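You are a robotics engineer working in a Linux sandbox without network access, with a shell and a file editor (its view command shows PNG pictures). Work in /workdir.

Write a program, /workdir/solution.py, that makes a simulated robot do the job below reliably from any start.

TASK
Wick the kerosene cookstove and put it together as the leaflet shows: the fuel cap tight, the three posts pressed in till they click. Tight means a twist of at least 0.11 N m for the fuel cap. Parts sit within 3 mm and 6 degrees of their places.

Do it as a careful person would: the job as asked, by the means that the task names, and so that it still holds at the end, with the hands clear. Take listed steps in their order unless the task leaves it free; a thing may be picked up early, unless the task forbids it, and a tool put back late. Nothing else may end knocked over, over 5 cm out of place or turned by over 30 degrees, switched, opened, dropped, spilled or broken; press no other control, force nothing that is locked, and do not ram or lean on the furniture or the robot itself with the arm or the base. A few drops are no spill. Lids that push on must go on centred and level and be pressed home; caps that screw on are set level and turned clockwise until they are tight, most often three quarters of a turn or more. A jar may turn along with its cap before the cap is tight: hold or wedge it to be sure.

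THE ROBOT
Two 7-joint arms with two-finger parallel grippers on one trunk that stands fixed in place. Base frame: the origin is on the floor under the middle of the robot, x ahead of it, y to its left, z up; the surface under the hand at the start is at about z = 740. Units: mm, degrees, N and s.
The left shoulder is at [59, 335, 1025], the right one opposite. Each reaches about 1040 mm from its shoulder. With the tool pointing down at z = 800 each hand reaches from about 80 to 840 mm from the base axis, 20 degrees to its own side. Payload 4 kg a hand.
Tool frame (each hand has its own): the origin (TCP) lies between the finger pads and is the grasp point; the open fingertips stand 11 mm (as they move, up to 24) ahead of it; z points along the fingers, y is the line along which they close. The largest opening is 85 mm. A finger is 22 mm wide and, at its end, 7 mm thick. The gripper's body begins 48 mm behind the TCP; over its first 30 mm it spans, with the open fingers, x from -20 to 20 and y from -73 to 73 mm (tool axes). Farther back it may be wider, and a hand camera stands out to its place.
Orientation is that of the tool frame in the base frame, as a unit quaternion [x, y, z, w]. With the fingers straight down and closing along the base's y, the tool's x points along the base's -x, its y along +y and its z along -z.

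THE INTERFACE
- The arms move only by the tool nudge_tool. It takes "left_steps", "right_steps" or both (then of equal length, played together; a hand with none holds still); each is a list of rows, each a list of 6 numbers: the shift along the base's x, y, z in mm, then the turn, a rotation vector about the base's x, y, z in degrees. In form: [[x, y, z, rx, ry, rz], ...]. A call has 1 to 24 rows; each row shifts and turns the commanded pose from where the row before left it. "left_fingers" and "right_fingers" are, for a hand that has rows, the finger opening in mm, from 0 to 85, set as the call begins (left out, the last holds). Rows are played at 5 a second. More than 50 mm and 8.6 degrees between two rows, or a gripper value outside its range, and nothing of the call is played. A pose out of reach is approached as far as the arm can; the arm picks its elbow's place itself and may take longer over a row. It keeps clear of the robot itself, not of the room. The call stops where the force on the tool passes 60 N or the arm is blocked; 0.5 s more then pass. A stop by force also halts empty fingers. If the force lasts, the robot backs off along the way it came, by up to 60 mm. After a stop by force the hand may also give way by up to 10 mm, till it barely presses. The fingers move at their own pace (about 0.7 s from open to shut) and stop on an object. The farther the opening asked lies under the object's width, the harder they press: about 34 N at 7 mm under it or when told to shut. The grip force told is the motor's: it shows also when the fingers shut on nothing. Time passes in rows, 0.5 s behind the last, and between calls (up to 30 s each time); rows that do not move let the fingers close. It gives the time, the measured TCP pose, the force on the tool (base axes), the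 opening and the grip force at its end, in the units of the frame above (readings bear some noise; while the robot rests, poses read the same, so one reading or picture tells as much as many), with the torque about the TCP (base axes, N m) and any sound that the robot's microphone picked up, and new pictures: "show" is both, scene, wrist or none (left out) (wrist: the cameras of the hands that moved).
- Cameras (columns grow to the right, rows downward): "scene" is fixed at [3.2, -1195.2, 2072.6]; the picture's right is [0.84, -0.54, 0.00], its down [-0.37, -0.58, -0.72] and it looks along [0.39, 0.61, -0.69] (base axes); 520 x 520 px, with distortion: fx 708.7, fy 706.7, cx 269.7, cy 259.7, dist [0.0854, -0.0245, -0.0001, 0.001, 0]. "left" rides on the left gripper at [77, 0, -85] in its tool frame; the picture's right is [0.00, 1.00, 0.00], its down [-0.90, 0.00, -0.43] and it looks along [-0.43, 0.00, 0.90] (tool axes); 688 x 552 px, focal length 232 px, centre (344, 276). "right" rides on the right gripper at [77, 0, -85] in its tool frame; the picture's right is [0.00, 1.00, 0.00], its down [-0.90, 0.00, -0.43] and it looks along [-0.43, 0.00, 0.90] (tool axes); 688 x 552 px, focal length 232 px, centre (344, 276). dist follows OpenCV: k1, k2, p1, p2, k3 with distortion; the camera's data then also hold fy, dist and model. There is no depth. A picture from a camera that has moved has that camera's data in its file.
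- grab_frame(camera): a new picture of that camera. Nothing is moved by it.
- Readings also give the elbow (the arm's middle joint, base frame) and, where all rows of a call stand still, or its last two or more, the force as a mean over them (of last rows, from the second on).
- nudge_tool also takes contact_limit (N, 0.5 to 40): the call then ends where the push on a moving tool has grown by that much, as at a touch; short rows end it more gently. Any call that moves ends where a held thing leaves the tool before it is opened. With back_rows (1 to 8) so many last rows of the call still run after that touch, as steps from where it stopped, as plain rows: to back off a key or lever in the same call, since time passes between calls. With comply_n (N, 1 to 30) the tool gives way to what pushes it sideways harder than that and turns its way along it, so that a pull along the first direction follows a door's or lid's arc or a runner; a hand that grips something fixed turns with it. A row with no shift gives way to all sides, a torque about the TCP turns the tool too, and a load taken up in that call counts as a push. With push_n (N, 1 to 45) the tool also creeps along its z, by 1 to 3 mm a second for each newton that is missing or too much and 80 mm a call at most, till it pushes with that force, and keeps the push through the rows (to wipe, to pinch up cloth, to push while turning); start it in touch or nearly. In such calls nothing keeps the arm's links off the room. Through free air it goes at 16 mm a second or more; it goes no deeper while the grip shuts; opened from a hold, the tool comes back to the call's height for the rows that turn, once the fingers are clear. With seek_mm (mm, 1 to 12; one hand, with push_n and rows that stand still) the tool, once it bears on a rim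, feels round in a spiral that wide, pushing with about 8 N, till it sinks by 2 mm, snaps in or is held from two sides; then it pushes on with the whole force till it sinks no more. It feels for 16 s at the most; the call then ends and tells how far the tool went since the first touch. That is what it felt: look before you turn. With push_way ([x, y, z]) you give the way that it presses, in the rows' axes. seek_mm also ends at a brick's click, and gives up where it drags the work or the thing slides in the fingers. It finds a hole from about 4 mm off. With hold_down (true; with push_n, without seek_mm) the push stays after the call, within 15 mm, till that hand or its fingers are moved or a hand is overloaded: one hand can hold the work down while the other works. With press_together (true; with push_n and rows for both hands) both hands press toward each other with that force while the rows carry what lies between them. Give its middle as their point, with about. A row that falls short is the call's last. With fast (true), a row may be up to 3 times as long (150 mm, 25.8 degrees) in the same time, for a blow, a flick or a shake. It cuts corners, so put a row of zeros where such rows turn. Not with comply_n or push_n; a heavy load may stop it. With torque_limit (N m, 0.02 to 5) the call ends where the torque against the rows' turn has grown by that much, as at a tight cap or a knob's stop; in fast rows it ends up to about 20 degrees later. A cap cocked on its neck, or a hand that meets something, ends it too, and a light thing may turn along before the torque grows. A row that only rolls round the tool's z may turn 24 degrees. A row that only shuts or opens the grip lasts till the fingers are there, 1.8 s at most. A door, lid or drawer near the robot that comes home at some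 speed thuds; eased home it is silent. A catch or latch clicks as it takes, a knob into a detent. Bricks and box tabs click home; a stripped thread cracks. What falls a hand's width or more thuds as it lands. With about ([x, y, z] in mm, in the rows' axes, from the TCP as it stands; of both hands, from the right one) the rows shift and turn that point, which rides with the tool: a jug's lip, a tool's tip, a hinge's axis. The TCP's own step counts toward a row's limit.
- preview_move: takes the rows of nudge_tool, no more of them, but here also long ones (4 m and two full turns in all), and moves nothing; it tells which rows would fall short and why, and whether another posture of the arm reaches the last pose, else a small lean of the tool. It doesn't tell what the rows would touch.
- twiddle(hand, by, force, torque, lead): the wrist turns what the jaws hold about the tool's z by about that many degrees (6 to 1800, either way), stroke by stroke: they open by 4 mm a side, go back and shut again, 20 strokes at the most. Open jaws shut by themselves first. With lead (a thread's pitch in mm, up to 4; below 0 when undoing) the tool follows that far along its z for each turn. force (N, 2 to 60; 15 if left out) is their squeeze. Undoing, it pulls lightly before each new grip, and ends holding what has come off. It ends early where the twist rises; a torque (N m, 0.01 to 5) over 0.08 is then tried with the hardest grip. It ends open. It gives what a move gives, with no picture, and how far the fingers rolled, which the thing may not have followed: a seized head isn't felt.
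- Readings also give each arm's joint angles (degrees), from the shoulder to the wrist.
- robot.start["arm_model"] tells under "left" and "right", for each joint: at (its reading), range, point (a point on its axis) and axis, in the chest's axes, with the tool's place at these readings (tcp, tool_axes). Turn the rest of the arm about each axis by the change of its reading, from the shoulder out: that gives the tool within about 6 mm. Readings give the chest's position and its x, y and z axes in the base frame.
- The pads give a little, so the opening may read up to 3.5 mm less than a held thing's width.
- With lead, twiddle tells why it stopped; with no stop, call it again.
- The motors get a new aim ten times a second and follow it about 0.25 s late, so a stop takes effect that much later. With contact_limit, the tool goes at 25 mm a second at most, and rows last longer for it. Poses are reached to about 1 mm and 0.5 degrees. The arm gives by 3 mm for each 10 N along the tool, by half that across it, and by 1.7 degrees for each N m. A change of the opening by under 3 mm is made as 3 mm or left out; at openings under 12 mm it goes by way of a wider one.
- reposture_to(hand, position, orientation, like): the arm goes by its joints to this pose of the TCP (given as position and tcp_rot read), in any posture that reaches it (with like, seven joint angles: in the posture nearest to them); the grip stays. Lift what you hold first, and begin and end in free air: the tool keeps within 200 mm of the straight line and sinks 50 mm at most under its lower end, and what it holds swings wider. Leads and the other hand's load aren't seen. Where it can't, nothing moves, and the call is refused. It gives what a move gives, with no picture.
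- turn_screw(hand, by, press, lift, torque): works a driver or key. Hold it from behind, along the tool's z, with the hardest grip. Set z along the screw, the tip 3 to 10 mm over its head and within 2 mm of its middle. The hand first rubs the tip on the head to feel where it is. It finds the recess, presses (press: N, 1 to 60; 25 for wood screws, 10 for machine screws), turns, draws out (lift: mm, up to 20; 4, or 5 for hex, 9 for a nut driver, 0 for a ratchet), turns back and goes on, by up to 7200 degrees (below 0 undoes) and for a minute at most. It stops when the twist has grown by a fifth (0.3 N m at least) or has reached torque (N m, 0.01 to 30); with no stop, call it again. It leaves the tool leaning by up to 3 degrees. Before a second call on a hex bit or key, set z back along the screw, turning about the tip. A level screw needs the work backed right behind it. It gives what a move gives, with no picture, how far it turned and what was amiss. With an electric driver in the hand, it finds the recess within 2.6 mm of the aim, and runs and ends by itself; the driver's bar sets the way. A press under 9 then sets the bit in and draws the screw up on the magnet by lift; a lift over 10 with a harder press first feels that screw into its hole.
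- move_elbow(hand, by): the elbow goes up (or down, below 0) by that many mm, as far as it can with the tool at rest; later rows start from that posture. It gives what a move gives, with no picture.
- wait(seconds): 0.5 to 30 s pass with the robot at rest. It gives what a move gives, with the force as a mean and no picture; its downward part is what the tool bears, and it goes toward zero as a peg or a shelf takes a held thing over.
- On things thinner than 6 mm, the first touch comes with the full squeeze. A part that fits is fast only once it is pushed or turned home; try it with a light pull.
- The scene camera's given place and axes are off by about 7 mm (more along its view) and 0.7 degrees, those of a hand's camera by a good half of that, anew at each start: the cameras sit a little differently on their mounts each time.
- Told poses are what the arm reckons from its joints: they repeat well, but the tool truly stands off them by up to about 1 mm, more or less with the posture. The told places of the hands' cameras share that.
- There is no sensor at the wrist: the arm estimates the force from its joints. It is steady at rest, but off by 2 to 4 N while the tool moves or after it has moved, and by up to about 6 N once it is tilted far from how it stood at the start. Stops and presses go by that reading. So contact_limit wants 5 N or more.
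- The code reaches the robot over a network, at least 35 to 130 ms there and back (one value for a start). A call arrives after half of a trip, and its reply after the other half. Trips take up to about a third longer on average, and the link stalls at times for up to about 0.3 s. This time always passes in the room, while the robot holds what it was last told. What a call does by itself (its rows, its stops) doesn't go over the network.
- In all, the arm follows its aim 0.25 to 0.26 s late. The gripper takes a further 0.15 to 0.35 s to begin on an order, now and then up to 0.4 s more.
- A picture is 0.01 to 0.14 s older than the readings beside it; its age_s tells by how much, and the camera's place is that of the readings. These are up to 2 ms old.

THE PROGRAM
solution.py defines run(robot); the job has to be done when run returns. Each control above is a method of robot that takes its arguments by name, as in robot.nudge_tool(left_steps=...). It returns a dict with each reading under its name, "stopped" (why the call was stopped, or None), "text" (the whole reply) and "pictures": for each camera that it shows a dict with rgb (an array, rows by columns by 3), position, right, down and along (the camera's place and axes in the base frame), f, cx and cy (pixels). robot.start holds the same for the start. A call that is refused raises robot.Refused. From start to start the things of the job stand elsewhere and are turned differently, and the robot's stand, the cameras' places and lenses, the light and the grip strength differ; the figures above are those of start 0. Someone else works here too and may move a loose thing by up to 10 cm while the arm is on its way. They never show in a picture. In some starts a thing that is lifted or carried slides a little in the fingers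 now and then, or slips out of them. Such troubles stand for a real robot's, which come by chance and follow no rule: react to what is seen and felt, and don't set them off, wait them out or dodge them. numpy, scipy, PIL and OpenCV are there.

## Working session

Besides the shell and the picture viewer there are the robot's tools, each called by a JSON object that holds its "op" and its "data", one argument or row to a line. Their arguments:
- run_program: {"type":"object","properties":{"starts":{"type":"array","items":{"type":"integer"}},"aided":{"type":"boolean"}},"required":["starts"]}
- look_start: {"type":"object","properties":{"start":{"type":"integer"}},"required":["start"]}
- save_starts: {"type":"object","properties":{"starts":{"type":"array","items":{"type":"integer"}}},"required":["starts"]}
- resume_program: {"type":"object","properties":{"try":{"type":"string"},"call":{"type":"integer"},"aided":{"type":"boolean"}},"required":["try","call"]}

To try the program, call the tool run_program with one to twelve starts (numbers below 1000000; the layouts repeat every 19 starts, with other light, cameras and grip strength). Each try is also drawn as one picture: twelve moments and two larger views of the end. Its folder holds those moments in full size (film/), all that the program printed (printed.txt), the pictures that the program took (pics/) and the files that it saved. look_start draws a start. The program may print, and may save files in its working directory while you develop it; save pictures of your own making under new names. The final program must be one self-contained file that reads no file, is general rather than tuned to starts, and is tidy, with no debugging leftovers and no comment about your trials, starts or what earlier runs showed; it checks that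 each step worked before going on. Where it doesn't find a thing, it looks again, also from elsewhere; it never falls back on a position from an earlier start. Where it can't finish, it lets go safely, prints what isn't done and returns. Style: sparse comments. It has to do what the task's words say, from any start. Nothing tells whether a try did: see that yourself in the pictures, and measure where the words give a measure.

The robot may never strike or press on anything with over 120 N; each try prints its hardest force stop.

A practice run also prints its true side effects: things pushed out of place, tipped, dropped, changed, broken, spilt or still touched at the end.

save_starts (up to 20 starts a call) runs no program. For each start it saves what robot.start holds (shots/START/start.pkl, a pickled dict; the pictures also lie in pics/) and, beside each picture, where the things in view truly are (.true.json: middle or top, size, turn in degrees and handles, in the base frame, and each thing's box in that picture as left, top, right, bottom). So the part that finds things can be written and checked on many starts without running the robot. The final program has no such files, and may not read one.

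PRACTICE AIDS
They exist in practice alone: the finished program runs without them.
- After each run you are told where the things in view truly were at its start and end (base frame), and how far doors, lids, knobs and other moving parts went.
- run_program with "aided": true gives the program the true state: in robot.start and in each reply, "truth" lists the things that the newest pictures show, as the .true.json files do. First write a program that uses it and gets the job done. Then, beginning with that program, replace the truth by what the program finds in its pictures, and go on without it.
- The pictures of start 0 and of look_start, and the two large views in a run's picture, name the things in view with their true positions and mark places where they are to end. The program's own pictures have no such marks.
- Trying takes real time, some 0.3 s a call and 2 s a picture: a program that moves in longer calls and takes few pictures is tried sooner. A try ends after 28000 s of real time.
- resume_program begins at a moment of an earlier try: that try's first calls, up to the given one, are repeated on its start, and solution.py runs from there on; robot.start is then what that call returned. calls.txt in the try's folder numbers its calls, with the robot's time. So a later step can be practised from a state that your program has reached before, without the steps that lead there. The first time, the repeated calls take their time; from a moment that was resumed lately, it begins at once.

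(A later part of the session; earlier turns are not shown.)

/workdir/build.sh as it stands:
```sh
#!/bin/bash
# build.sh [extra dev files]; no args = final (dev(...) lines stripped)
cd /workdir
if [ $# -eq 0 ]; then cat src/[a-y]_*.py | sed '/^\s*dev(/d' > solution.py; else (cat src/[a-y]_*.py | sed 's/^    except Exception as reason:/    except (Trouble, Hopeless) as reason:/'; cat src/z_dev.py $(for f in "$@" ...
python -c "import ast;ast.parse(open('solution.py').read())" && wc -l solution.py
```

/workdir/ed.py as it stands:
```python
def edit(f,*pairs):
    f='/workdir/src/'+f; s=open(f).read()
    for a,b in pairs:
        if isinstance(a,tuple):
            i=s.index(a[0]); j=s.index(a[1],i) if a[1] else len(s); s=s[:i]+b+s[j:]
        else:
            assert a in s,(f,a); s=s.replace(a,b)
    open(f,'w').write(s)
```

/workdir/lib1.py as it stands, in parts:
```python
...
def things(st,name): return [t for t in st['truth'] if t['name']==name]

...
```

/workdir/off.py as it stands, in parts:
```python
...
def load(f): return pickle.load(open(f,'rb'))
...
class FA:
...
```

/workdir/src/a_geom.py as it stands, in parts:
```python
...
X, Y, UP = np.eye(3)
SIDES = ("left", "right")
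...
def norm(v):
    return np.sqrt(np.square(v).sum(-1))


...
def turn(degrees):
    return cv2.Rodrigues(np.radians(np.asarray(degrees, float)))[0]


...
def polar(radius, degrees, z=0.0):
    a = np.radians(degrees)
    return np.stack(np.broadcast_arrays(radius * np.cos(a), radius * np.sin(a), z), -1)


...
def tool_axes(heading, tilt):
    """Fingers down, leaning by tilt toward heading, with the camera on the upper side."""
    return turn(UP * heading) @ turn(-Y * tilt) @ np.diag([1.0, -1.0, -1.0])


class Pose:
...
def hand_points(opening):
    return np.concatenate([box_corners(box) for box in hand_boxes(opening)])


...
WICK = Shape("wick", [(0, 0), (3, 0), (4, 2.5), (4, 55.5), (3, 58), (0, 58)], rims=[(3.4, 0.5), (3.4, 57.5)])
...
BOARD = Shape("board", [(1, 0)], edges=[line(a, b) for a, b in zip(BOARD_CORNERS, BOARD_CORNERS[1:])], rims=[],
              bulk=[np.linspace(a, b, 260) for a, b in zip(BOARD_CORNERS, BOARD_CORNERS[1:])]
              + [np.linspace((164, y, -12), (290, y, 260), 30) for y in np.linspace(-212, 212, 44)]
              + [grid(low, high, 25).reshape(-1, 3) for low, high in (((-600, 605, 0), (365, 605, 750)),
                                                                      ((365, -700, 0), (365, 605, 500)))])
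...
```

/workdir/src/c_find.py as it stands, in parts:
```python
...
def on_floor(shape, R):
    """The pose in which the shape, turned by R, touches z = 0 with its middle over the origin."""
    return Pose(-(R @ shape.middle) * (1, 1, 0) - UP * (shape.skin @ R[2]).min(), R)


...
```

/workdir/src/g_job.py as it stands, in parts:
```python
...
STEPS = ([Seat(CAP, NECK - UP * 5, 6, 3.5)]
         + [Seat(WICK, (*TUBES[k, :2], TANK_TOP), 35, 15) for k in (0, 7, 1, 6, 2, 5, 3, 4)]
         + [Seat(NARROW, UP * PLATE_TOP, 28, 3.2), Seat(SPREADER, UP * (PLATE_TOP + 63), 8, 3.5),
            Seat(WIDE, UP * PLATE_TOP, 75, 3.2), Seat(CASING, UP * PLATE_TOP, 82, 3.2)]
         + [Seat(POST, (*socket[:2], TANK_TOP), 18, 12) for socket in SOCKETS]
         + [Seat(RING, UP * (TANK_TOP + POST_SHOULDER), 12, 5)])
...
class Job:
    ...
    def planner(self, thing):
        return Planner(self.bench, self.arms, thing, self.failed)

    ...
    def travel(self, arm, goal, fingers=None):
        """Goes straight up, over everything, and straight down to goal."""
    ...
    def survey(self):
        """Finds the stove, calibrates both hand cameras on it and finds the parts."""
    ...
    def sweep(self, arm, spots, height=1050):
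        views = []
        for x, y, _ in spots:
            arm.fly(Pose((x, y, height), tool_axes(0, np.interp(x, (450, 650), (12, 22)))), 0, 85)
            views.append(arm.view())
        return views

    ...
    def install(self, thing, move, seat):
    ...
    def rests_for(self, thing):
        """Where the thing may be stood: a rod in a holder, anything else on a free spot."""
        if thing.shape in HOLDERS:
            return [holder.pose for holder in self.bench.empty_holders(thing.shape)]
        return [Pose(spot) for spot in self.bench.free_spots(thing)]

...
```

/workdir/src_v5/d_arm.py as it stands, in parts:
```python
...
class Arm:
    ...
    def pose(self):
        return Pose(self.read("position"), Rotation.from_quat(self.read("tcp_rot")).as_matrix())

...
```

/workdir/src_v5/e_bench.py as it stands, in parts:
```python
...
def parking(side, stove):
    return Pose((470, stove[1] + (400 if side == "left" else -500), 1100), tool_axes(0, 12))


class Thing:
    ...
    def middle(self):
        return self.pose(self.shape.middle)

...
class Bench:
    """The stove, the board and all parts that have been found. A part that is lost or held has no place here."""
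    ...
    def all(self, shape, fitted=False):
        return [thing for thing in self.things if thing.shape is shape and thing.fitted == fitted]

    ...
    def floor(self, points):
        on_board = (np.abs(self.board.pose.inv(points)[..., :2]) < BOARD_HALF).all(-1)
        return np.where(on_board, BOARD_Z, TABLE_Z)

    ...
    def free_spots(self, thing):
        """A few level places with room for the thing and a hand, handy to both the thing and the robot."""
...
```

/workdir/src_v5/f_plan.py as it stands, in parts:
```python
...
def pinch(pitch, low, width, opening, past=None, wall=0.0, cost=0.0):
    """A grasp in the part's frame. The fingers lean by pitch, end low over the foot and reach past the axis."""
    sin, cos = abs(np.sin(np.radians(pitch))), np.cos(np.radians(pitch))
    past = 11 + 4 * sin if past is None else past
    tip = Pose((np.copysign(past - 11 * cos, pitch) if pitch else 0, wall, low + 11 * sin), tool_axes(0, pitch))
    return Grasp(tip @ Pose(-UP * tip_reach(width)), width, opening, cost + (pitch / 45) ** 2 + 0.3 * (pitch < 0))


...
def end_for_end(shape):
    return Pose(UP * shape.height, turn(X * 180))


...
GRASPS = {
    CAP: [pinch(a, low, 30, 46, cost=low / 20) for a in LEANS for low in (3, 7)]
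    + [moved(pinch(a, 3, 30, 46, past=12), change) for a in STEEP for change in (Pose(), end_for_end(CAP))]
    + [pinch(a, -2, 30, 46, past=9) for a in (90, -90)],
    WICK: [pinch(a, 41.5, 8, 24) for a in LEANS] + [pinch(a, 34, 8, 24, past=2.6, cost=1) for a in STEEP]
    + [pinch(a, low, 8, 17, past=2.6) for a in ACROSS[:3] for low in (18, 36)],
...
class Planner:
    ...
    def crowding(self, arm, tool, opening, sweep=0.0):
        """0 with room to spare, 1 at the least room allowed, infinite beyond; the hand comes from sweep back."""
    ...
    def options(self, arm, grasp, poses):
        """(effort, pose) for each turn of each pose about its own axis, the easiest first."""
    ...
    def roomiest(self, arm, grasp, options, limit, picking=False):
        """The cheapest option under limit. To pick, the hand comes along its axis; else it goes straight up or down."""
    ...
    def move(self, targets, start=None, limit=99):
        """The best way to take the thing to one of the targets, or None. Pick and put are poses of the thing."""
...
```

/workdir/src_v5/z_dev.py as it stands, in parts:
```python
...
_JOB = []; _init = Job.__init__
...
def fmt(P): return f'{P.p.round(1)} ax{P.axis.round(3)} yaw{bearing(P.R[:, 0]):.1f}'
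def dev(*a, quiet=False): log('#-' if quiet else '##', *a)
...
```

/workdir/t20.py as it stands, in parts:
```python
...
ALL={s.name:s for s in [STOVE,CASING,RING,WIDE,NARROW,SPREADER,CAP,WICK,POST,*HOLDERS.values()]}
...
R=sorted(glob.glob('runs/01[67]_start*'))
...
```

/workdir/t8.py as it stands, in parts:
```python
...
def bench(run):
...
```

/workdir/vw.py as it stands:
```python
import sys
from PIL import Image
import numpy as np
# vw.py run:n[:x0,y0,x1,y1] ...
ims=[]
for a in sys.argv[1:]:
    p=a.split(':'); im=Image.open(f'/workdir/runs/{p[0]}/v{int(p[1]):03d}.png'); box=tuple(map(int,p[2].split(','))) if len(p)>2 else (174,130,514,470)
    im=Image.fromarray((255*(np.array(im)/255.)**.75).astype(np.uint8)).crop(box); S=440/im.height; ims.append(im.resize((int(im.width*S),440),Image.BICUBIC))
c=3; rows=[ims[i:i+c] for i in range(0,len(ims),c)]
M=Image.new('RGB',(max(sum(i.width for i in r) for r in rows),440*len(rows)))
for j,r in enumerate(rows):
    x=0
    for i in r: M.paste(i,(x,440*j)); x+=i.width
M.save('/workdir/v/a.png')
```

```bash
cd /workdir && python vw.py 026_start125:40:144,60,544,420 026_start125:50:144,60,544,420 && cat off.py t20.py x_drop.py dr.py
```

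```text
import os,pickle,glob,time
from PIL import Image,ImageDraw
for _f in sorted(glob.glob('/workdir/src/[a-y]_*.py')): exec(compile(open(_f).read(),_f,'exec'))
def load(f): return pickle.load(open(f,'rb'))
M0=Pose((77,0,-85),np.c_[Y,unit([-.903,0,-.43]),unit([-.43,0,.903])])
class FA:
    def __init__(s,side): s.side=side; s.mount=M0
    def at(s,*a): return False
def oldview(f,arm,told=False):
    p=load(f); st=p['st']; h=arm.side
    arm.pose=Pose(st[h+'_position'],Rotation.from_quat(st[h+'_tcp_rot']).as_matrix()); arm.opening=st[h+'_opening']
    v=View(p,arm)
    if told: v.tool=v.told@M0.inv
    return v
def draw(view,items,box=None,S=3,pad=25,mask=False):
    pts=[]
    for shape,pose in items:
        seen=view.camera.inv@pose; m=match_edges(view,shape,seen,1.5)
        uv=view.pixels(seen(m.points)); ok=m.weights*np.exp(-.5*(misses(view,m,seen)/.8)**2)
        pts+=list(zip(uv,ok))
    if box is None:
        U=np.array([u for u,_ in pts]) if pts else np.array([[300,250],[400,350]]); box=(*np.floor(U.min(0)-pad).astype(int),*np.ceil(U.max(0)+pad).astype(int))
    if S<0: S=-S/max(box[2]-box[0],box[3]-box[1])
    rgb=(255*(view.rgb/255.)**.75).astype(np.uint8)
    if mask: rgb[view.free<.5,2]=140
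    im=Image.fromarray(rgb).crop(box); im=im.resize((int(im.width*S),int(im.height*S)),Image.BICUBIC); d=ImageDraw.Draw(im)
    for u,ok in pts:
        x,y=(u+.5-box[:2])*S; d.ellipse([x-1,y-1,x+1,y+1],fill=(0,255,255) if ok>.4 else (255,0,255))
    return im
def cat(ims,f='v/a.png',cols=1):
    rows=[ims[i:i+cols] for i in range(0,len(ims),cols)]
    M=Image.new('RGB',(max(sum(i.width for i in r) for r in rows),sum(max(i.height for i in r) for r in rows))); y=0
    for r in rows:
        x=0
        for i in r: M.paste(i,(x,y)); x+=i.width
        y+=max(i.height for i in r)
    M.save(f)
def fmt(P): return f'{P.p.round(1)} ax{P.axis.round(3)} yaw{bearing(P.R[:,0]):.1f}'
def views(run,idx=None,mounts=None):
    """recorded views of a run; each arm's mount is the last recorded one"""
    fs=sorted(glob.glob(f'{run}/v[0-9]*.pkl')); D={int(f[-7:-4]):(f,load(f)) for f in fs}; arms={h:FA(h) for h in SIDES}; out={}
    for n,(f,d) in D.items():
        a=arms[d['side']]; a.mount=Pose(*d['mount'])
        if idx is None or n in idx:
            a.pose=Pose(d['p'],d['R']); a.opening=d['opening']; d['rgb']=np.array(Image.open(f[:-4]+'.png')); v=View(d,a); v.truth=d['truth']; v.n=n; out[n]=v
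    return out
RUNS=sorted(glob.glob('/workdir/runs/00[89]_start*'),key=lambda r:int(r.split('start')[1])%19)
def survey(run):
    V=views(run); st=load(run+'/start.pkl'); things={}
    for t in st['truth']+[t for v in V.values() for t in v.truth or []]: things[(t['name'],tuple(np.round(np.array(t['centre'])/8)) if t['name'] in('cotton wick','stove post') else 0)]=t
    T=np.r_[np.array([t['centre'] for t in things.values() if 'wick' in t['name']]).min(0)[:2]+(128,-165),752]
    if not os.path.exists(run+'/cal.pkl'):
        for r in (range(1,6),range(10,15)):
            a=V[r[0]].arm; a.mount=M0; s=calibrate(a,Pose(T)+(2,-2,0),[V[k] for k in r]); print(run[-2:],(s.p-T).round(1)[:2],round(bearing(s.R[:,0]),2),(M0.inv@a.mount).p.round(1),rotvec(M0.R.T@a.mount.R).round(2),np.round([support(STOVE,s,[V[k]])[0] for k in r],2))
        pickle.dump([(V[k].arm.mount.p,V[k].arm.mount.R) for k in (1,10)],open(run+'/cal.pkl','wb'))
    for k,m in zip((1,10),load(run+'/cal.pkl')): V[k].arm.mount=Pose(*m)
    return V,Pose(T),list(things.values())

NOTE=[]
def dev(*a,**k): NOTE[:]=a
def versus(*a): return ''
from off import *
import sys
ALL={s.name:s for s in [STOVE,CASING,RING,WIDE,NARROW,SPREADER,CAP,WICK,POST,*HOLDERS.values()]}
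def job_at(run,shape):
    for f in sorted(glob.glob(run+'/v[0-9]*.pkl')):
        d=load(f)
        if d.get('load') and d['load'][0]==shape.name: break
        prev=d
    J=Job.__new__(Job); B=Bench.__new__(Bench); S=Pose(*prev['stove'])
    B.things=[Thing(ALL[n],Pose(p,R),fitted=ft) for n,p,R,ft in prev['things']]; B.stove=B.things[0]; B.board=Thing(BOARD,Pose(S(X*5))); B.phantoms=[]
    B.parking={s:parking(s,S.p) for s in SIDES}; J.bench=B; J.arms=(FA('left'),FA('right')); J.failed=[]
    return J
R=sorted(glob.glob('runs/01[67]_start*'))
if __name__=='__main__':
  for a in sys.argv[1:]:
    nm,tilt=a.split(':'); sh=globals()[nm]; tilt=float(tilt); rng=np.random.default_rng(1); out=[]; t0=time.time()
    for run in R:
        J=job_at(run,sh); B=J.bench; seat=[s for s in STEPS if s.shape is sh][0]; target=B.stove.pose@Pose(seat.place)
        t=min(B.all(sh),key=lambda t:t.pose.p[0]+norm(t.pose.p-target.p)); home=t.middle
        for k in range(2):
            B.things.remove(t)
            for _ in range(200):
                Rm=turn(polar(tilt,rng.uniform(0,360))); c=home+rng.normal(0,60,3); c[2]=0
                P=Pose(c-(Rm@sh.middle)*(1,1,0),Rm); pts=P(sh.skin); P=P+UP*(B.floor(pts)-pts[:,2]).max()
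                if cKDTree(B.cloud()).query(P(sh.skin))[0].min()>2 and (B.room(P(sh.middle)[None])[0]>8) and norm((P(sh.middle)-B.stove.pose.p)[:2])>115: break
            t=Thing(sh,P); B.things.append(t)
            m=J.planner(t).move([target])
            if m: out.append(f'{m.cost:.0f}')
            else:
                try: th,m=J.detour(t,target); out.append('d' if th is t else 'o')
                except Trouble: out.append(f'X{(t.middle-B.stove.pose.p)[:2].round().astype(int).tolist()}@{bearing(P.axis):.0f}'); B.things.append(t)
    print(a,round(time.time()-t0),'s',' '.join(out),flush=True)


_DROPS = {NARROW: 1, SPREADER: 2, WIDE: 1, CASING: 1, POST: 2, RING: 1}; _LEFT = [None]; _RNG = []
_pick, _play = Job.pick, Arm.play
def _droppick(self, thing, move):
    _pick(self, thing, move); sh = thing.shape; _LEFT[0] = None
    if not _RNG: _RNG.append(np.random.default_rng(int(abs(move.arm.pose.p.sum()) * 10)))
    if _DROPS.get(sh) and thing.pose.tilt < 40:
        _DROPS[sh] -= 1
        if sh is SPREADER and _DROPS[sh] == 1:
            arm = move.arm; arm.follow(arm.aim + UP * 150); arm.follow(arm.aim.turned(arm.aim.R[:, 0] * 25, arm.aim.p)); _LEFT[0] = 0
        else:
            _LEFT[0] = int(_RNG[0].integers(2, 16))
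def _dropplay(self, rows, fingers=None, **options):
    if self.load and _LEFT[0] is not None:
        if len(rows) > _LEFT[0] or options:
            k = 0 if options else _LEFT[0]; _LEFT[0] = None
            if k: _play(self, rows[:k], fingers)
            dev('DROP', self.load.shape.name, (self.pose(self.load.pose.p) - _JOB[0].bench.stove.pose.p).round())
            _play(self, [np.zeros(6)] * 2, self.load.grasp.width + 10)
            return _play(self, [np.zeros(6)], 0)
        _LEFT[0] -= len(rows)
    return _play(self, rows, fingers, **options)
Job.pick, Arm.play = _droppick, _dropplay
def run(robot):
    job = Job(robot); job.survey()
    job.bench.things = [t for t in job.bench.things]
    for k, seat in enumerate(STEPS):
        if 2 <= k <= 8: continue
        try: job.do(seat)
        except Hopeless as e: print('HOPELESS', e)
    job.let_go(); job.park(*job.arms)
import re,sys,glob,pickle,numpy as np
# dr.py runglob : each drop, where the thing lay after, and what followed
for run in sorted(glob.glob('runs/'+sys.argv[1])):
    L=[l.strip() for l in open(run+'/log.txt') if l.startswith(('## ','view'))]; v=0; print(run[5:])
    for i,l in enumerate(L):
        if l.startswith('view'): v=int(l.split()[1])
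        if l.startswith('## DROP'):
            name,at=re.match(r'## DROP (.*?) (\[.*)',l).groups(); lay=[]
            for k in range(v+1,v+5):
                try: d=pickle.load(open(f'{run}/v{k:03d}.pkl','rb'))
                except: break
                S=d['stove'][0]
                lay=[f"{(np.array(t['centre'])-S).round().astype(int).tolist()}/{t['tilt']}" for t in d['truth'] if t['name']==name and not (name=='stove post' and t['tilt']<2 and (abs(t['centre'][2]-881)<2))] or lay
            nxt=[]
            for m in L[i+1:]:
                if m.startswith('## DROP') or len(nxt)>5: break
                w=m.split()
                if w[1]=='search': nxt.append('s'+(re.search(r'\[([\d.]*)',m)[1]))
                elif w[1]=='plan': nxt.append('P:'+w[2][:3]+('-' if 'None' in m else ''))
                elif w[1] in('detour','seated'): nxt.append(w[1][:3])
            print('  ',v,name.replace(' flame sleeve','')[:14],re.sub(r'[ .]+',' ',at),'->',*lay,'|',*nxt)
```

View /workdir/v/a.png

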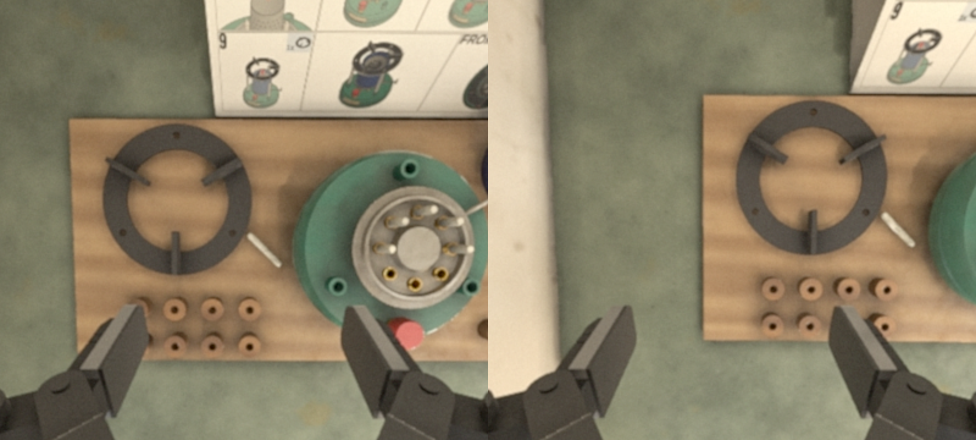

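```bash
cd /workdir && cat > t24.py <<'E'
from t20 import *
def job_from(run,n):
    prev=load(f'runs/{run}/v{n:03d}.pkl')
    J=Job.__new__(Job); B=Bench.__new__(Bench); S=Pose(*prev['stove'])
    B.things=[Thing(ALL[n],Pose(p,R),fitted=ft) for n,p,R,ft in prev['things']]; B.stove=B.things[0]; B.board=Thing(BOARD,Pose(S(X*5))); B.phantoms=[]
    B.parking={s:parking(s,S.p) for s in SIDES}; J.bench=B; J.arms=(FA('left'),FA('right')); J.failed=[]
    return J
def sm(m): return m and (m.arm.side,round(float(m.cost),1),round(180-m.grasp.pose.tilt))
if __name__=='__main__':
    J=job_from('026_start125',49); B=J.bench; t=B.all(WICK)[0]; print(fmt(t.pose),t.middle.round())
    P=J.planner(t); print('rests',[r.p.round() for r in J.rests_for(t)])
    spots=B.free_spots(t); print('spots',np.round(spots))
    for spot in spots:
        poses=[on_floor(WICK,turn(polar(90,a)))+spot for a in range(0,360,30)]
        print('first',sm(P.move(poses)))
        print(' to holder',[sm(P.move(J.rests_for(t),p)) for p in poses[:6]])
        if spot is spots[0]:
            for seat in STEPS[1:9]:
                print(' to tube',np.round(seat.place),[sm(P.move([B.stove.pose@Pose(seat.place)],p)) for p in poses[:6]])
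E
time python t24.py
```

```text
[650.9  65.1 760.7] ax[ 0.7    0.712 -0.061] yaw-47.0 [671.  86. 759.]
rests [array([594., 153., 752.]), array([594., 248., 752.]), array([547., 105., 752.]), array([546., 153., 752.]), array([595., 105., 752.]), array([595., 201., 752.]), array([546., 201., 752.]), array([546., 248., 752.])]
spots [[ 500.   20.  740.]
 [ 520.  360.  740.]
 [ 500. -140.  740.]
 [ 480.  140.  740.]]
first ('left', 7.0, 90)
 to holder [None, None, None, None, None, None]
 to tube [36.  0. 60.] [None, None, None, None, None, None]
 to tube [ 25. -25.  60.] [None, None, None, None, None, None]
 to tube [25. 25. 60.] [None, None, None, None, None, None]
 to tube [ -0. -36.  60.] [None, None, None, None, None, None]
 to tube [ 0. 36. 60.] [None, None, None, None, None, None]
 to tube [-25. -25.  60.] [None, None, None, None, None, None]
 to tube [-25.  25.  60.] [None, None, None, None, None, None]
 to tube [-36.   0.  60.] [None, None, None, None, None, None]
first ('left', 7.0, 90)
 to holder [None, None, None, None, None, None]
first ('left', 7.3, 90)
 to holder [None, None, None, None, None, None]
first ('left', 7.0, 90)
 to holder [None, None, None, None, None, None]
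real	0m51.406s
user	0m47.673s
sys	0m2.659s
```

```bash
cd /workdir && cat > t25.py <<'E'
from t24 import *
J=job_from('026_start125',49); B=J.bench; t=B.all(WICK)[0]; P=J.planner(t)
spot=B.free_spots(t)[3]
for g in GRASPS[WICK][4:8]:
  for arm in J.arms:
    poses=[on_floor(WICK,turn(polar(90,a)))+spot for a in range(0,360,30)]
    picks=P.options(arm,g,poses+[p@end_for_end(WICK) for p in poses])
    c=P.roomiest(arm,g,picks,99,picking=True)[0]
    out=[]
    for seat in STEPS[1:9]:
        puts=P.options(arm,g,[B.stove.pose@Pose(seat.place)]); out.append((len(puts),round(P.roomiest(arm,g,puts,99)[0],1)))
    puts=P.options(arm,g,J.rests_for(t))
    print(arm.side,round(180-g.pose.tilt),len(picks),round(c,1),out,'hold',len(puts),round(P.roomiest(arm,g,puts,99)[0],1))
g=GRASPS[WICK][4]; arm=J.arms[0]
picks=P.options(arm,g,poses)
for e,p in picks[:5]:
    tool=p@g.pose; corners=tool(hand_points(g.opening)); print(round(e,2),(corners[:,2]-B.floor(corners)).reshape(-1,8).min(1).round(1), P.crowding(arm,tool,g.opening,55),[P.crowding(arm,tool+UP*h,g.opening) for h in (20,55)])
E
python t25.py; git -C /workdir log 2>/dev/null | head -1; diff <(grep -A3 'WICK: \[' src_v4/f_plan.py) <(grep -A3 'WICK: \[' src/f_plan.py)
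```

```text
left 45 84 inf [(6, inf), (7, inf), (6, inf), (7, inf), (8, np.float64(1.2)), (8, np.float64(1.2)), (8, np.float64(2.6)), (9, np.float64(1.2))] hold 86 1.0
right 45 62 inf [(8, inf), (9, inf), (8, inf), (10, np.float64(1.3)), (9, inf), (10, np.float64(1.8)), (10, np.float64(1.3)), (10, np.float64(1.8))] hold 64 1.2
left 58 112 inf [(6, inf), (7, inf), (6, inf), (8, inf), (8, np.float64(1.2)), (8, np.float64(1.3)), (8, np.float64(3.4)), (8, np.float64(1.9))] hold 53 1.2
right 58 70 inf [(8, inf), (8, inf), (7, inf), (8, np.float64(1.4)), (8, inf), (8, inf), (7, np.float64(1.6)), (8, np.float64(2.5))] hold 52 1.7
left 45 50 inf [(6, inf), (7, inf), (6, inf), (7, inf), (8, np.float64(0.9)), (8, np.float64(0.9)), (8, np.float64(2.3)), (9, np.float64(0.9))] hold 101 0.0
right 45 44 inf [(8, inf), (9, inf), (8, inf), (10, np.float64(0.8)), (9, inf), (10, np.float64(1.3)), (10, np.float64(0.8)), (10, np.float64(1.2))] hold 64 0.7
left 58 70 inf [(6, inf), (7, inf), (6, inf), (8, inf), (8, np.float64(0.6)), (8, np.float64(0.8)), (8, np.float64(1.9)), (8, np.float64(1.0))] hold 83 0.0
right 58 52 inf [(8, inf), (8, inf), (7, inf), (9, np.float64(0.6)), (8, inf), (8, inf), (8, np.float64(0.7)), (9, np.float64(1.3))] hold 58 0.8
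0.0 [-13.3  -5.1  -8.    1.7   8.   18.4   4.1  18.   12.9  29.4  21.7  39.2
  30.9  27.9  33.8  -8.9  39.4  70.2] inf [np.float64(0.1457237857799791), 0]
0.0 [-16.7  -1.  -13.6   5.2   0.4  20.4  -9.2  20.8  -3.5  28.4   2.3  36.
  20.1   7.2  20.  -12.9  22.3  50.8] inf [np.float64(0.5145242848214859), 0]
0.0 [-18.7   3.5 -18.    8.5  -7.   21.2 -21.7  20.8 -19.4  25.7 -17.   30.7
   8.1 -13.7   5.1 -15.8   4.   28.1] inf [inf, 0]
0.0 [  3.4 -18.9   8.4 -18.1   9.1  -7.2   8.6 -21.9  13.6 -19.5  18.6 -20.2
  -4.  -13.9  -7.1 -27.9  -8.1  16. ] inf [inf, np.float64(0.08007322400625819)]
0.0 [ -1.1 -16.8   5.  -13.7   8.2   0.2   8.7  -9.4  16.3  -3.6  23.9   1.1
   7.9   7.    7.8 -25.   10.2  38.6] inf [inf, np.float64(0.13798844888022307)]
1c1,2
<     WICK: [pinch(a, 41.5, 8, 24) for a in LEANS] + [pinch(a, 34, 8, 24, past=2.6, cost=1) for a in STEEP],
---
>     WICK: [pinch(a, 41.5, 8, 24) for a in LEANS] + [pinch(a, 34, 8, 24, past=2.6, cost=1) for a in STEEP]
>     + [pinch(a, low, 8, 17, past=2.6) for a in ACROSS[:3] for low in (18, 36)],
3,4c4
<     + [pinch(a, 36, 55, 74, cost=2) for a in STEEP],
<     SPREADER: [pinch(a, 11, 14, 32) for a in LEANS + (50, 58, -15, -28)],
---
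>     + [pinch(a, 36, 55, 74, cost=2) for a in STEEP] + [pinch(a, 24, 55, 70, cost=2) for a in ACROSS[:3]],
```

```bash
cd /workdir && cat > t25.py <<'E'
from t24 import *
J=job_from('026_start125',49); B=J.bench; t=B.all(WICK)[0]; P=J.planner(t)
spot=B.free_spots(t)[3]
poses=[on_floor(WICK,turn(polar(90,a)))+spot for a in range(0,360,30)]
print(fmt(poses[0]))
for g in GRASPS[WICK][4:8]:
    arm=J.arms[0]
    picks=P.options(arm,g,poses); R=[]
    for e,p in picks:
        tool=p@g.pose; corners=tool(hand_points(g.opening)); R.append(((corners[:,2]-B.floor(corners)).reshape(-1,8).min(1),round(e,2),tool))
    R.sort(key=lambda r:-r[0].min()); o,e,tool=R[0]; print(e,o.round(1),fmt(tool),P.crowding(arm,tool,g.opening,55))
E
python t25.py; python t20.py WICK:90
```

```text
[479.7 169.4 744. ] ax[ 0. -1.  0.] yaw0.0
0.01 [-8.6 -8.6 -1.6 -1.6 15.4 15.4 17.5  5.5 28.7 16.7 40.  28.  39.9 34.9
 45.5 -4.  42.  73.1] [479.7 110.6 755.8] ax[-0.     0.707 -0.707] yaw-90.0 inf
0.0 [ -4.7  -4.7   2.7   2.7  25.1  25.1  28.3  16.3  42.4  30.4  56.5  44.5
  55.1  52.8  69.5  30.5  81.7 107.2] [479.7 113.3 761.2] ax[-0.     0.53  -0.848] yaw-90.0 inf
1.74 [-8.6 -8.6 -1.6 -1.6 15.4 15.4  5.5 17.5 16.7 28.7 28.  40.  39.9 34.9
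 32.8 97.8 68.9 73.1] [479.7 110.6 755.8] ax[-0.     0.707 -0.707] yaw90.0 inf
1.42 [ -4.7  -4.7   2.7   2.7  25.1  25.1  28.3  16.3  42.4  30.4  56.5  44.5
  55.1  52.8  60.  106.8 101.8 107.2] [479.7 167.5 761.2] ax[-0.    -0.53  -0.848] yaw-90.0 inf
Still running in the background as job /tmp/bash_jobs.1000/f0207e69e558 (pid 5619).
```

```bash
cd /workdir && kill -- -$(cat /tmp/bash_jobs.1000/f0207e69e558/pid); python - <<'E'
from ed import edit
edit('f_plan.py',('''Pose((np.copysign(past - 11 * cos, pitch) if pitch else 0, wall, low + 11 * sin)''','''Pose(((past - 11 * cos) * np.sign(pitch), wall, low + 11 * sin)'''))
E
python t25.py; timeout 300 python t24.py | cut -c1-200; nproc
```

```text
[479.7 169.4 744. ] ax[ 0. -1.  0.] yaw0.0
0.01 [ 1.7  1.7  8.8  8.8 25.7 25.7 27.9 15.9 39.1 27.1 50.3 38.3 50.2 45.3
 55.9  6.4 52.4 83.5] [479.7 110.6 766.2] ax[-0.     0.707 -0.707] yaw-90.0 0.6592550003102223
0.0 [  1.8   1.8   9.1   9.1  31.6  31.6  34.7  22.7  48.8  36.8  62.9  50.9
  61.5  59.3  76.   37.   88.1 113.7] [479.7 113.3 767.6] ax[-0.     0.53  -0.848] yaw-90.0 0.617502967335922
1.73 [  1.7   1.7   8.8   8.8  25.7  25.7  15.9  27.9  27.1  39.1  38.3  50.3
  50.2  45.3  43.1 108.2  79.2  83.5] [479.7 110.6 766.2] ax[-0.     0.707 -0.707] yaw90.0 0.6592550003102151
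1.38 [  1.8   1.8   9.1   9.1  31.6  31.6  34.7  22.7  48.8  36.8  62.9  50.9
  61.5  59.3  66.4 113.3 108.3 113.7] [479.7 167.5 767.6] ax[-0.    -0.53  -0.848] yaw-90.0 0.7211125919933105
[650.9  65.1 760.7] ax[ 0.7    0.712 -0.061] yaw-47.0 [671.  86. 759.]
rests [array([594., 153., 752.]), array([594., 248., 752.]), array([547., 105., 752.]), array([546., 153., 752.]), array([595., 105., 752.]), array([595., 201., 752.]), array([546., 201., 752.]), arra
spots [[ 500.   20.  740.]
 [ 520.  360.  740.]
 [ 500. -140.  740.]
 [ 480.  140.  740.]]
first ('left', 7.0, 90)
 to holder [None, ('left', 7.5, 58), ('right', 4.5, 45), ('right', 5.2, 45), ('left', 3.9, 45), ('left', 3.9, 45)]
 to tube [36.  0. 60.] [None, None, None, None, None, None]
 to tube [ 25. -25.  60.] [None, None, None, None, None, None]
 to tube [25. 25. 60.] [None, None, None, None, None, None]
 to tube [ -0. -36.  60.] [None, None, None, None, None, None]
 to tube [ 0. 36. 60.] [None, None, None, None, None, None]
 to tube [-25. -25.  60.] [None, None, None, None, None, None]
 to tube [-25.  25.  60.] [None, None, None, None, None, None]
 to tube [-36.   0.  60.] [None, None, None, None, None, None]
first ('left', 7.0, 90)
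 to holder [None, None, ('left', 7.8, 58), None, ('left', 4.7, 58), None]
first ('left', 7.3, 90)
 to holder [None, ('right', 4.2, 45), ('right', 4.4, 45), ('left', 4.2, 45), ('left', 4.1, 45), ('right', 6.5, 45)]
first ('left', 7.0, 90)
 to holder [('left', 4.0, 45), ('left', 7.2, 58), ('right', 5.4, 45), ('right', 5.3, 45), ('left', 4.2, 45), ('left', 3.9, 45)]
2
```

```bash
cd /workdir && cat > x_wdrop.py <<'E'


_LEFT = [None]; _RNG = []
_pick, _play = Job.pick, Arm.play
def _droppick(self, thing, move):
    _pick(self, thing, move)
    if not _RNG: _RNG.append(np.random.default_rng(int(abs(move.arm.pose.p.sum()) * 10)))
    _LEFT[0] = int(_RNG[0].integers(1, 13))
def _dropplay(self, rows, fingers=None, **options):
    if self.load and _LEFT[0] is not None:
        if len(rows) > _LEFT[0] or options:
            k = 0 if options else _LEFT[0]; _LEFT[0] = None
            if k: _play(self, rows[:k], fingers)
            dev('DROP', self.load.shape.name, (self.pose(self.load.pose.p) - _JOB[0].bench.stove.pose.p).round())
            _play(self, rows[k:k + 3] if not options else [np.zeros(6)], self.load.grasp.width + 10)
            return _play(self, [np.zeros(6)], 0)
        _LEFT[0] -= len(rows)
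    return _play(self, rows, fingers, **options)
Job.pick, Arm.play = _droppick, _dropplay
def run(robot):
    job = Job(robot); job.survey(); S = job.bench.stove.pose
    for seat in STEPS[:9]:
        target = S @ Pose(seat.place); thing = min(job.bench.all(seat.shape), key=lambda thing: thing.pose.p[0] + norm(thing.pose.p - target.p))
        move = job.planner(thing).move([target])
        try:
            if move: job.install(thing, move, seat)
        except Trouble as e: dev('E', e)
    arm = job.arms[0]; seen = {}
    job.travel(arm, Pose(S.p + (-60, 100, 280), tool_axes(0, 22)), 85)
    for v in job.sweep(arm, S.p + np.array([(-60, 100, 0), (-60, 300, 0), (-60, -50, 0)]), 1020): pass
    for t in job.rig.reading['truth']:
        if t['name'] in ('cotton wick', 'fuel cap'): c = np.array(t['centre']) - S.p; print(t['name'][-4:], c.round().astype(int).tolist(), 'r', round(norm(c[:2])), 'tilt', t['tilt'])
E
./build.sh x_wdrop.py
```

```text
1704 solution.py
```

{"op": "run_program", "data": {
  "starts": [0,4,9,10],
  "aided": true
}}

```text
start 0: the program ran to its end; ended at 245 s after 158 calls; force stops 0; side effects: none; picture: runs/027_start0/film.png
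truly, at the start (base frame, mm): cotton wick middle [595.0, 105.0, 781.0], turned -90.0 degrees; cotton wick middle [595.0, 153.0, 781.0], turned -90.0 degrees; cotton wick middle [595.0, 201.0, 781.0], turned -90.0 degrees; cotton wick middle [595.0, 249.0, 781.0], turned -90.0 degrees; cotton wick middle [547.0, 105.0, 781.0], turned -90.0 degrees; cotton wick middle [547.0, 153.0, 781.0], turned -90.0 degrees; cotton wick middle [547.0, 201.0, 781.0], turned -90.0 degrees; cotton wick middle [547.0, 249.0, 781.0], turned -90.0 degrees; narrow flame sleeve middle [497.0, -213.0, 782.0], turned -106.0 degrees; flame spreader middle [659.0, -239.0, 764.0], turned -8.0 degrees; wide flame sleeve middle [760.0, -450.0, 793.0], turned 65.0 degrees; burner casing middle [778.0, -255.0, 799.0], turned -90.0 degrees; pot ring middle [715.0, 209.0, 764.0], turned -89.0 degrees; fuel cap middle [591.0, -420.0, 761.0], turned -116.0 degrees; stove post middle [565.0, -220.0, 820.0], turned -90.0 degrees; stove post middle [565.0, -280.0, 820.0], turned -90.0 degrees
truly, at the end (base frame, mm): cotton wick middle [686.0, -31.0, 851.0], turned -144.0 degrees; cotton wick middle [645.0, -93.0, 851.0], turned 24.0 degrees; cotton wick middle [637.0, 116.0, 756.0], turned 175.0 degrees; cotton wick middle [606.0, 131.0, 760.0], turned 107.0 degrees; cotton wick middle [548.0, 105.0, 781.0], turned -139.0 degrees; cotton wick middle [546.0, 153.0, 781.0], turned -37.0 degrees; cotton wick middle [547.0, 201.0, 781.0], turned 5.0 degrees; cotton wick middle [571.0, 144.0, 756.0], turned 27.0 degrees; narrow flame sleeve middle [497.0, -213.0, 782.0], turned -106.0 degrees; flame spreader middle [659.0, -239.0, 764.0], turned -8.0 degrees; wide flame sleeve middle [760.0, -450.0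, 793.0], turned 65.0 degrees; burner casing middle [778.0, -255.0, 799.0], turned -90.0 degrees; pot ring middle [715.0, 209.0, 764.0], turned -89.0 degrees; fuel cap middle [597.0, -414.0, 761.0], turned -142.0 degrees; stove post middle [565.0, -220.0, 820.0], turned -90.0 degrees; stove post middle [565.0, -280.0, 820.0], turned -90.0 degrees
wick [11, 29, 99] r 31 tilt 96
wick [-30, -33, 99] r 45 tilt 94
wick [-38, 176, 4] r 180 tilt 90
wick [-69, 191, 8] r 203 tilt 81
wick [-127, 165, 29] r 208 tilt 0
wick [-129, 213, 29] r 249 tilt 0
wick [-128, 261, 29] r 291 tilt 0
wick [-104, 204, 4] r 229 tilt 90
 cap [-78, -354, 9] r 363 tilt 0

start 4: the program ran to its end; ended at 241 s after 159 calls; force stops 0; side effects: none; picture: runs/027_start4/film.png
truly, at the start (base frame, mm): cotton wick middle [545.0, 155.0, 781.0], turned -90.0 degrees; cotton wick middle [545.0, 203.0, 781.0], turned -90.0 degrees; cotton wick middle [545.0, 251.0, 781.0], turned -90.0 degrees; cotton wick middle [545.0, 299.0, 781.0], turned -90.0 degrees; cotton wick middle [497.0, 155.0, 781.0], turned -90.0 degrees; cotton wick middle [497.0, 203.0, 781.0], turned -90.0 degrees; cotton wick middle [497.0, 251.0, 781.0], turned -90.0 degrees; cotton wick middle [497.0, 299.0, 781.0], turned -90.0 degrees; narrow flame sleeve middle [615.0, -190.0, 787.0], turned -90.0 degrees; flame spreader middle [458.0, -111.0, 760.0], turned 85.0 degrees; wide flame sleeve middle [801.0, -404.0, 788.0], turned 55.0 degrees; burner casing middle [728.0, -205.0, 799.0], turned -90.0 degrees; pot ring middle [670.0, 310.0, 764.0], turned -176.0 degrees; fuel cap middle [641.0, -354.0, 761.0], turned -26.0 degrees; stove post middle [515.0, -170.0, 820.0], turned -90.0 degrees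; stove post middle [515.0, -230.0, 820.0], turned -90.0 degrees
truly, at the end (base frame, mm): cotton wick middle [545.0, 155.0, 781.0], turned -76.0 degrees; cotton wick middle [518.0, 200.0, 778.0], turned -79.0 degrees; cotton wick middle [575.0, 99.0, 781.0], turned -34.0 degrees; cotton wick middle [509.0, -102.0, 756.0], turned -42.0 degrees; cotton wick middle [612.0, 6.0, 855.0], turned -111.0 degrees; cotton wick middle [497.0, 204.0, 781.0], turned -170.0 degrees; cotton wick middle [573.0, 114.0, 781.0], turned -142.0 degrees; cotton wick middle [628.0, 78.0, 816.0], turned -104.0 degrees; narrow flame sleeve middle [615.0, -190.0, 787.0], turned -90.0 degrees; flame spreader middle [458.0, -111.0, 760.0], turned 85.0 degrees; wide flame sleeve middle [801.0, -404.0, 788.0], turned 55.0 degrees; burner casing middle [728.0, -205.0, 799.0], turned -90.0 degrees; pot ring middle [670.0, 310.0, 764.0], turned -176.0 degrees; fuel cap middle [558.0, -75.0, 821.0], turned -37.0 degrees; stove post middle [515.0, -170.0, 820.0], turned -90.0 degrees; stove post middle [515.0, -230.0, 820.0], turned -90.0 degrees
wick [-80, 165, 29] r 184 tilt 0
wick [-107, 210, 26] r 236 tilt 90
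wick [-50, 109, 29] r 120 tilt 0
wick [-116, -92, 4] r 148 tilt 90
wick [-13, 16, 103] r 21 tilt 73
wick [-128, 214, 29] r 250 tilt 0
wick [-52, 124, 29] r 135 tilt 0
wick [3, 88, 64] r 88 tilt 90
 cap [-67, -65, 69] r 93 tilt 0

start 9: the program ran to its end; ended at 255 s after 158 calls; force stops 0; side effects: none; picture: runs/027_start9/film.png
truly, at the start (base frame, mm): cotton wick middle [545.0, 155.0, 781.0], turned -90.0 degrees; cotton wick middle [545.0, 203.0, 781.0], turned -90.0 degrees; cotton wick middle [545.0, 251.0, 781.0], turned -90.0 degrees; cotton wick middle [545.0, 299.0, 781.0], turned -90.0 degrees; cotton wick middle [497.0, 155.0, 781.0], turned -90.0 degrees; cotton wick middle [497.0, 203.0, 781.0], turned -90.0 degrees; cotton wick middle [497.0, 251.0, 781.0], turned -90.0 degrees; cotton wick middle [497.0, 299.0, 781.0], turned -90.0 degrees; narrow flame sleeve middle [615.0, -190.0, 787.0], turned -90.0 degrees; flame spreader middle [610.0, -280.0, 764.0], turned -90.0 degrees; wide flame sleeve middle [779.0, -381.0, 791.0], turned 106.0 degrees; burner casing middle [728.0, -205.0, 799.0], turned -90.0 degrees; pot ring middle [685.0, 250.0, 764.0], turned -90.0 degrees; fuel cap middle [531.0, -357.0, 761.0], turned -55.0 degrees; stove post middle [515.0, -170.0, 820.0], turned -90.0 degrees; stove post middle [515.0, -230.0, 820.0], turned -90.0 degrees
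truly, at the end (base frame, mm): cotton wick middle [546.0, 154.0, 781.0], turned 178.0 degrees; cotton wick middle [625.0, -46.0, 841.0], turned -76.0 degrees; cotton wick middle [607.0, -107.0, 816.0], turned -8.0 degrees; cotton wick middle [544.0, 299.0, 781.0], turned -77.0 degrees; cotton wick middle [497.0, 155.0, 781.0], turned -117.0 degrees; cotton wick middle [533.0, 163.0, 780.0], turned 171.0 degrees; cotton wick middle [591.0, 122.0, 756.0], turned 53.0 degrees; cotton wick middle [572.0, 94.0, 781.0], turned -122.0 degrees; narrow flame sleeve middle [615.0, -190.0, 787.0], turned -90.0 degrees; flame spreader middle [610.0, -280.0, 764.0], turned -90.0 degrees; wide flame sleeve middle [779.0, -381.0, 791.0], turned 106.0 degrees; burner casing middle [728.0, -205.0, 799.0], turned -90.0 degrees; pot ring middle [685.0, 250.0, 764.0], turned -90.0 degrees; fuel cap middle [532.0, -360.0, 761.0], turned -65.0 degrees; stove post middle [515.0, -170.0, 820.0], turned -90.0 degrees; stove post middle [515.0, -230.0, 820.0], turned -90.0 degrees
wick [-79, 164, 29] r 182 tilt 3
wick [0, -36, 89] r 36 tilt 0
wick [-18, -97, 64] r 99 tilt 90
wick [-81, 309, 29] r 320 tilt 0
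wick [-128, 165, 29] r 209 tilt 0
wick [-92, 173, 28] r 196 tilt 22
wick [-34, 132, 4] r 136 tilt 90
wick [-53, 104, 29] r 117 tilt 9
 cap [-93, -350, 9] r 362 tilt 0

start 10: the program ran to its end; ended at 254 s after 157 calls; force stops 0; side effects: none; picture: runs/027_start10/film.png
truly, at the start (base frame, mm): cotton wick middle [645.0, 55.0, 781.0], turned -90.0 degrees; cotton wick middle [645.0, 103.0, 781.0], turned -90.0 degrees; cotton wick middle [645.0, 151.0, 781.0], turned -90.0 degrees; cotton wick middle [645.0, 199.0, 781.0], turned -90.0 degrees; cotton wick middle [597.0, 55.0, 781.0], turned -90.0 degrees; cotton wick middle [597.0, 103.0, 781.0], turned -90.0 degrees; cotton wick middle [597.0, 151.0, 781.0], turned -90.0 degrees; cotton wick middle [597.0, 199.0, 781.0], turned -90.0 degrees; narrow flame sleeve middle [684.0, -298.0, 787.0], turned -170.0 degrees; flame spreader middle [556.0, -160.0, 760.0], turned 92.0 degrees; wide flame sleeve middle [791.0, -490.0, 793.0], turned 6.0 degrees; burner casing middle [828.0, -305.0, 799.0], turned -90.0 degrees; pot ring middle [785.0, 150.0, 764.0], turned -90.0 degrees; fuel cap middle [651.0, -499.0, 761.0], turned 107.0 degrees; stove post middle [615.0, -270.0, 820.0], turned -90.0 degrees; stove post middle [615.0, -330.0, 820.0], turned -90.0 degrees
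truly, at the end (base frame, mm): cotton wick middle [646.0, 55.0, 781.0], turned 171.0 degrees; cotton wick middle [714.0, -142.0, 851.0], turned 31.0 degrees; cotton wick middle [646.0, 151.0, 781.0], turned -69.0 degrees; cotton wick middle [644.0, 199.0, 781.0], turned -147.0 degrees; cotton wick middle [674.0, 14.0, 756.0], turned 92.0 degrees; cotton wick middle [597.0, 103.0, 781.0], turned -44.0 degrees; cotton wick middle [743.0, 41.0, 758.0], turned -4.0 degrees; cotton wick middle [696.0, 52.0, 756.0], turned -111.0 degrees; narrow flame sleeve middle [684.0, -298.0, 787.0], turned -170.0 degrees; flame spreader middle [556.0, -160.0, 760.0], turned 92.0 degrees; wide flame sleeve middle [791.0, -490.0, 793.0], turned 6.0 degrees; burner casing middle [828.0, -305.0, 799.0], turned -90.0 degrees; pot ring middle [785.0, 150.0, 764.0], turned -90.0 degrees; fuel cap middle [646.0, -344.0, 761.0], turned 116.0 degrees; stove post middle [615.0, -270.0, 820.0], turned -90.0 degrees; stove post middle [615.0, -330.0, 820.0], turned -90.0 degrees
wick [-79, 165, 29] r 183 tilt 0
wick [-11, -32, 99] r 33 tilt 88
wick [-79, 261, 29] r 273 tilt 0
wick [-81, 309, 29] r 320 tilt 0
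wick [-51, 124, 4] r 134 tilt 90
wick [-128, 213, 29] r 249 tilt 0
wick [18, 151, 6] r 153 tilt 85
wick [-29, 162, 4] r 165 tilt 90
 cap [-79, -234, 9] r 247 tilt 0
```

```bash
cd /workdir; for s in 0 4 9 10; do grep DROP runs/027_start$s/log.txt | cut -c9- | tr -s ' .' ' ' | tr '\n' ' '; echo; done; for s in 0 4 9 10; do n=$(ls runs/027_start$s/v*.png | tail -3 | head -1); echo -n "027_start$s:$(basename $n .png | cut -c2-):104,70,584,400 "; done > /tmp/a; sed -i 's/c=3;/c=int(__import__("os").environ.get("C",3));/' vw.py; C=2 python vw.py $(cat /tmp/a)
```

```text
fuel cap [ -84 -359 93 ] wick [-129 164 107 ] wick [-28 70 161 ] wick [-128 214 55 ] wick [-11 1 161 ] wick [-128 261 27 ] wick [-77 237 160 ] wick [-115 275 161 ] wick [-71 231 161 ] 
fuel cap [ -47 -139 161 ] wick [-34 66 161 ] wick [-80 165 27 ] wick [-127 213 54 ] wick [-79 213 86 ] wick [-68 157 160 ] wick [-62 167 161 ] wick [-63 132 162 ] wick [-45 69 161 ] 
fuel cap [ -93 -347 58 ] wick [-128 166 80 ] wick [-80 165 80 ] wick [-114 193 161 ] wick [ -1 -35 162 ] wick [-80 174 161 ] wick [-39 38 161 ] wick [-79 166 160 ] wick [-80 308 123 ] 
fuel cap [ -78 -284 161 ] wick [-93 120 161 ] wick [-80 165 24 ] wick [-129 212 55 ] wick [-36 71 161 ] wick [-19 69 162 ] wick [-80 261 122 ] wick [-90 195 161 ] wick [-80 310 24 ] 
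```

View /workdir/v/a.png

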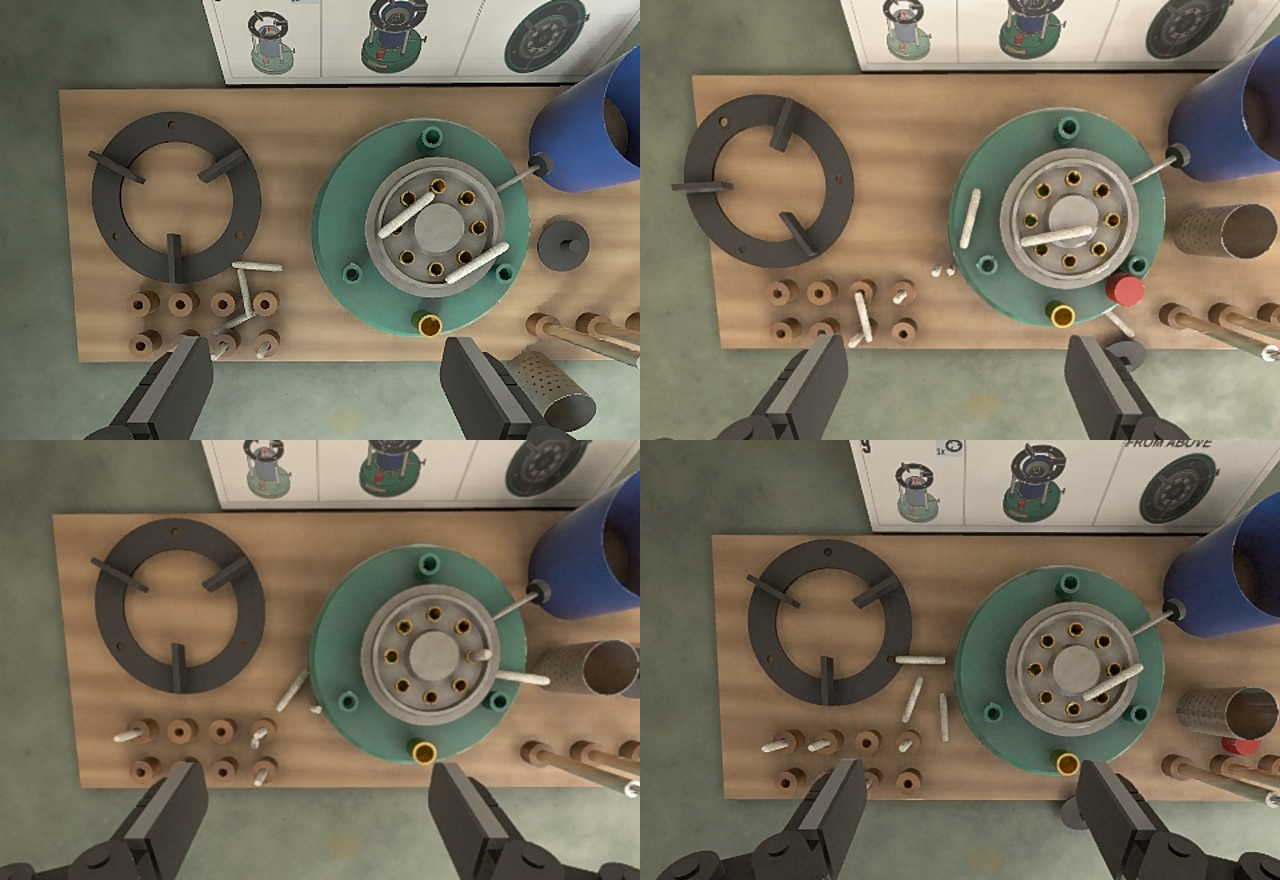

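```bash
cd /workdir && python dr.py '0[12][890]_start*' 2>&1 | cut -c1-170; cat t22.py
```

```text
010_start9
018_start46
019_start60
Traceback (most recent call last):
  File "/workdir/dr.py", line 8, in <module>
    name,at=re.match(r'## DROP (.*?) (\[.*)',l).groups(); lay=[]
            ^^^^^^^^^^^^^^^^^^^^^^^^^^^^^^^^^^^^^^^^^^
AttributeError: 'NoneType' object has no attribute 'groups'
from t20 import *
def state(run,n):
    d=load(f'{run}/v{n:03d}.pkl'); J=Job.__new__(Job); B=Bench.__new__(Bench); S=Pose(*d['stove'])
    B.things=[Thing(ALL[n],Pose(p,R),fitted=ft) for n,p,R,ft in d['things']]; B.stove=B.things[0]; B.board=Thing(BOARD,Pose(S(X*5))); B.phantoms=[]
    B.parking={s:parking(s,S.p) for s in SIDES}; J.bench=B; J.arms=(FA('left'),FA('right')); J.failed=[]
    return J
if __name__=='__main__':
  for a in sys.argv[1:]:
    run,n,nm=a.split(':'); run='runs/'+run; n=int(n); sh=globals()[nm]; V=list(views(run,range(n,n+4)).values()); B=state(run,n).bench; S=B.stove.pose.p
    mid=np.mean([v.tool.p for v in V],0); t0=time.time(); E=EdgeMap(V,mid[:2]-260,mid[:2]+260)
    tr={tuple((np.array(t['centre'])-S).round().astype(int).tolist()):t['tilt'] for v in V for t in v.truth if t['name']==sh.name}
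    f=B.sightings(sh,1,E); print(a,tr,NOTE[2],[((p(sh.middle)-S).round().astype(int).tolist(),round(p.tilt)) for p,_ in f],round(time.time()-t0))
```

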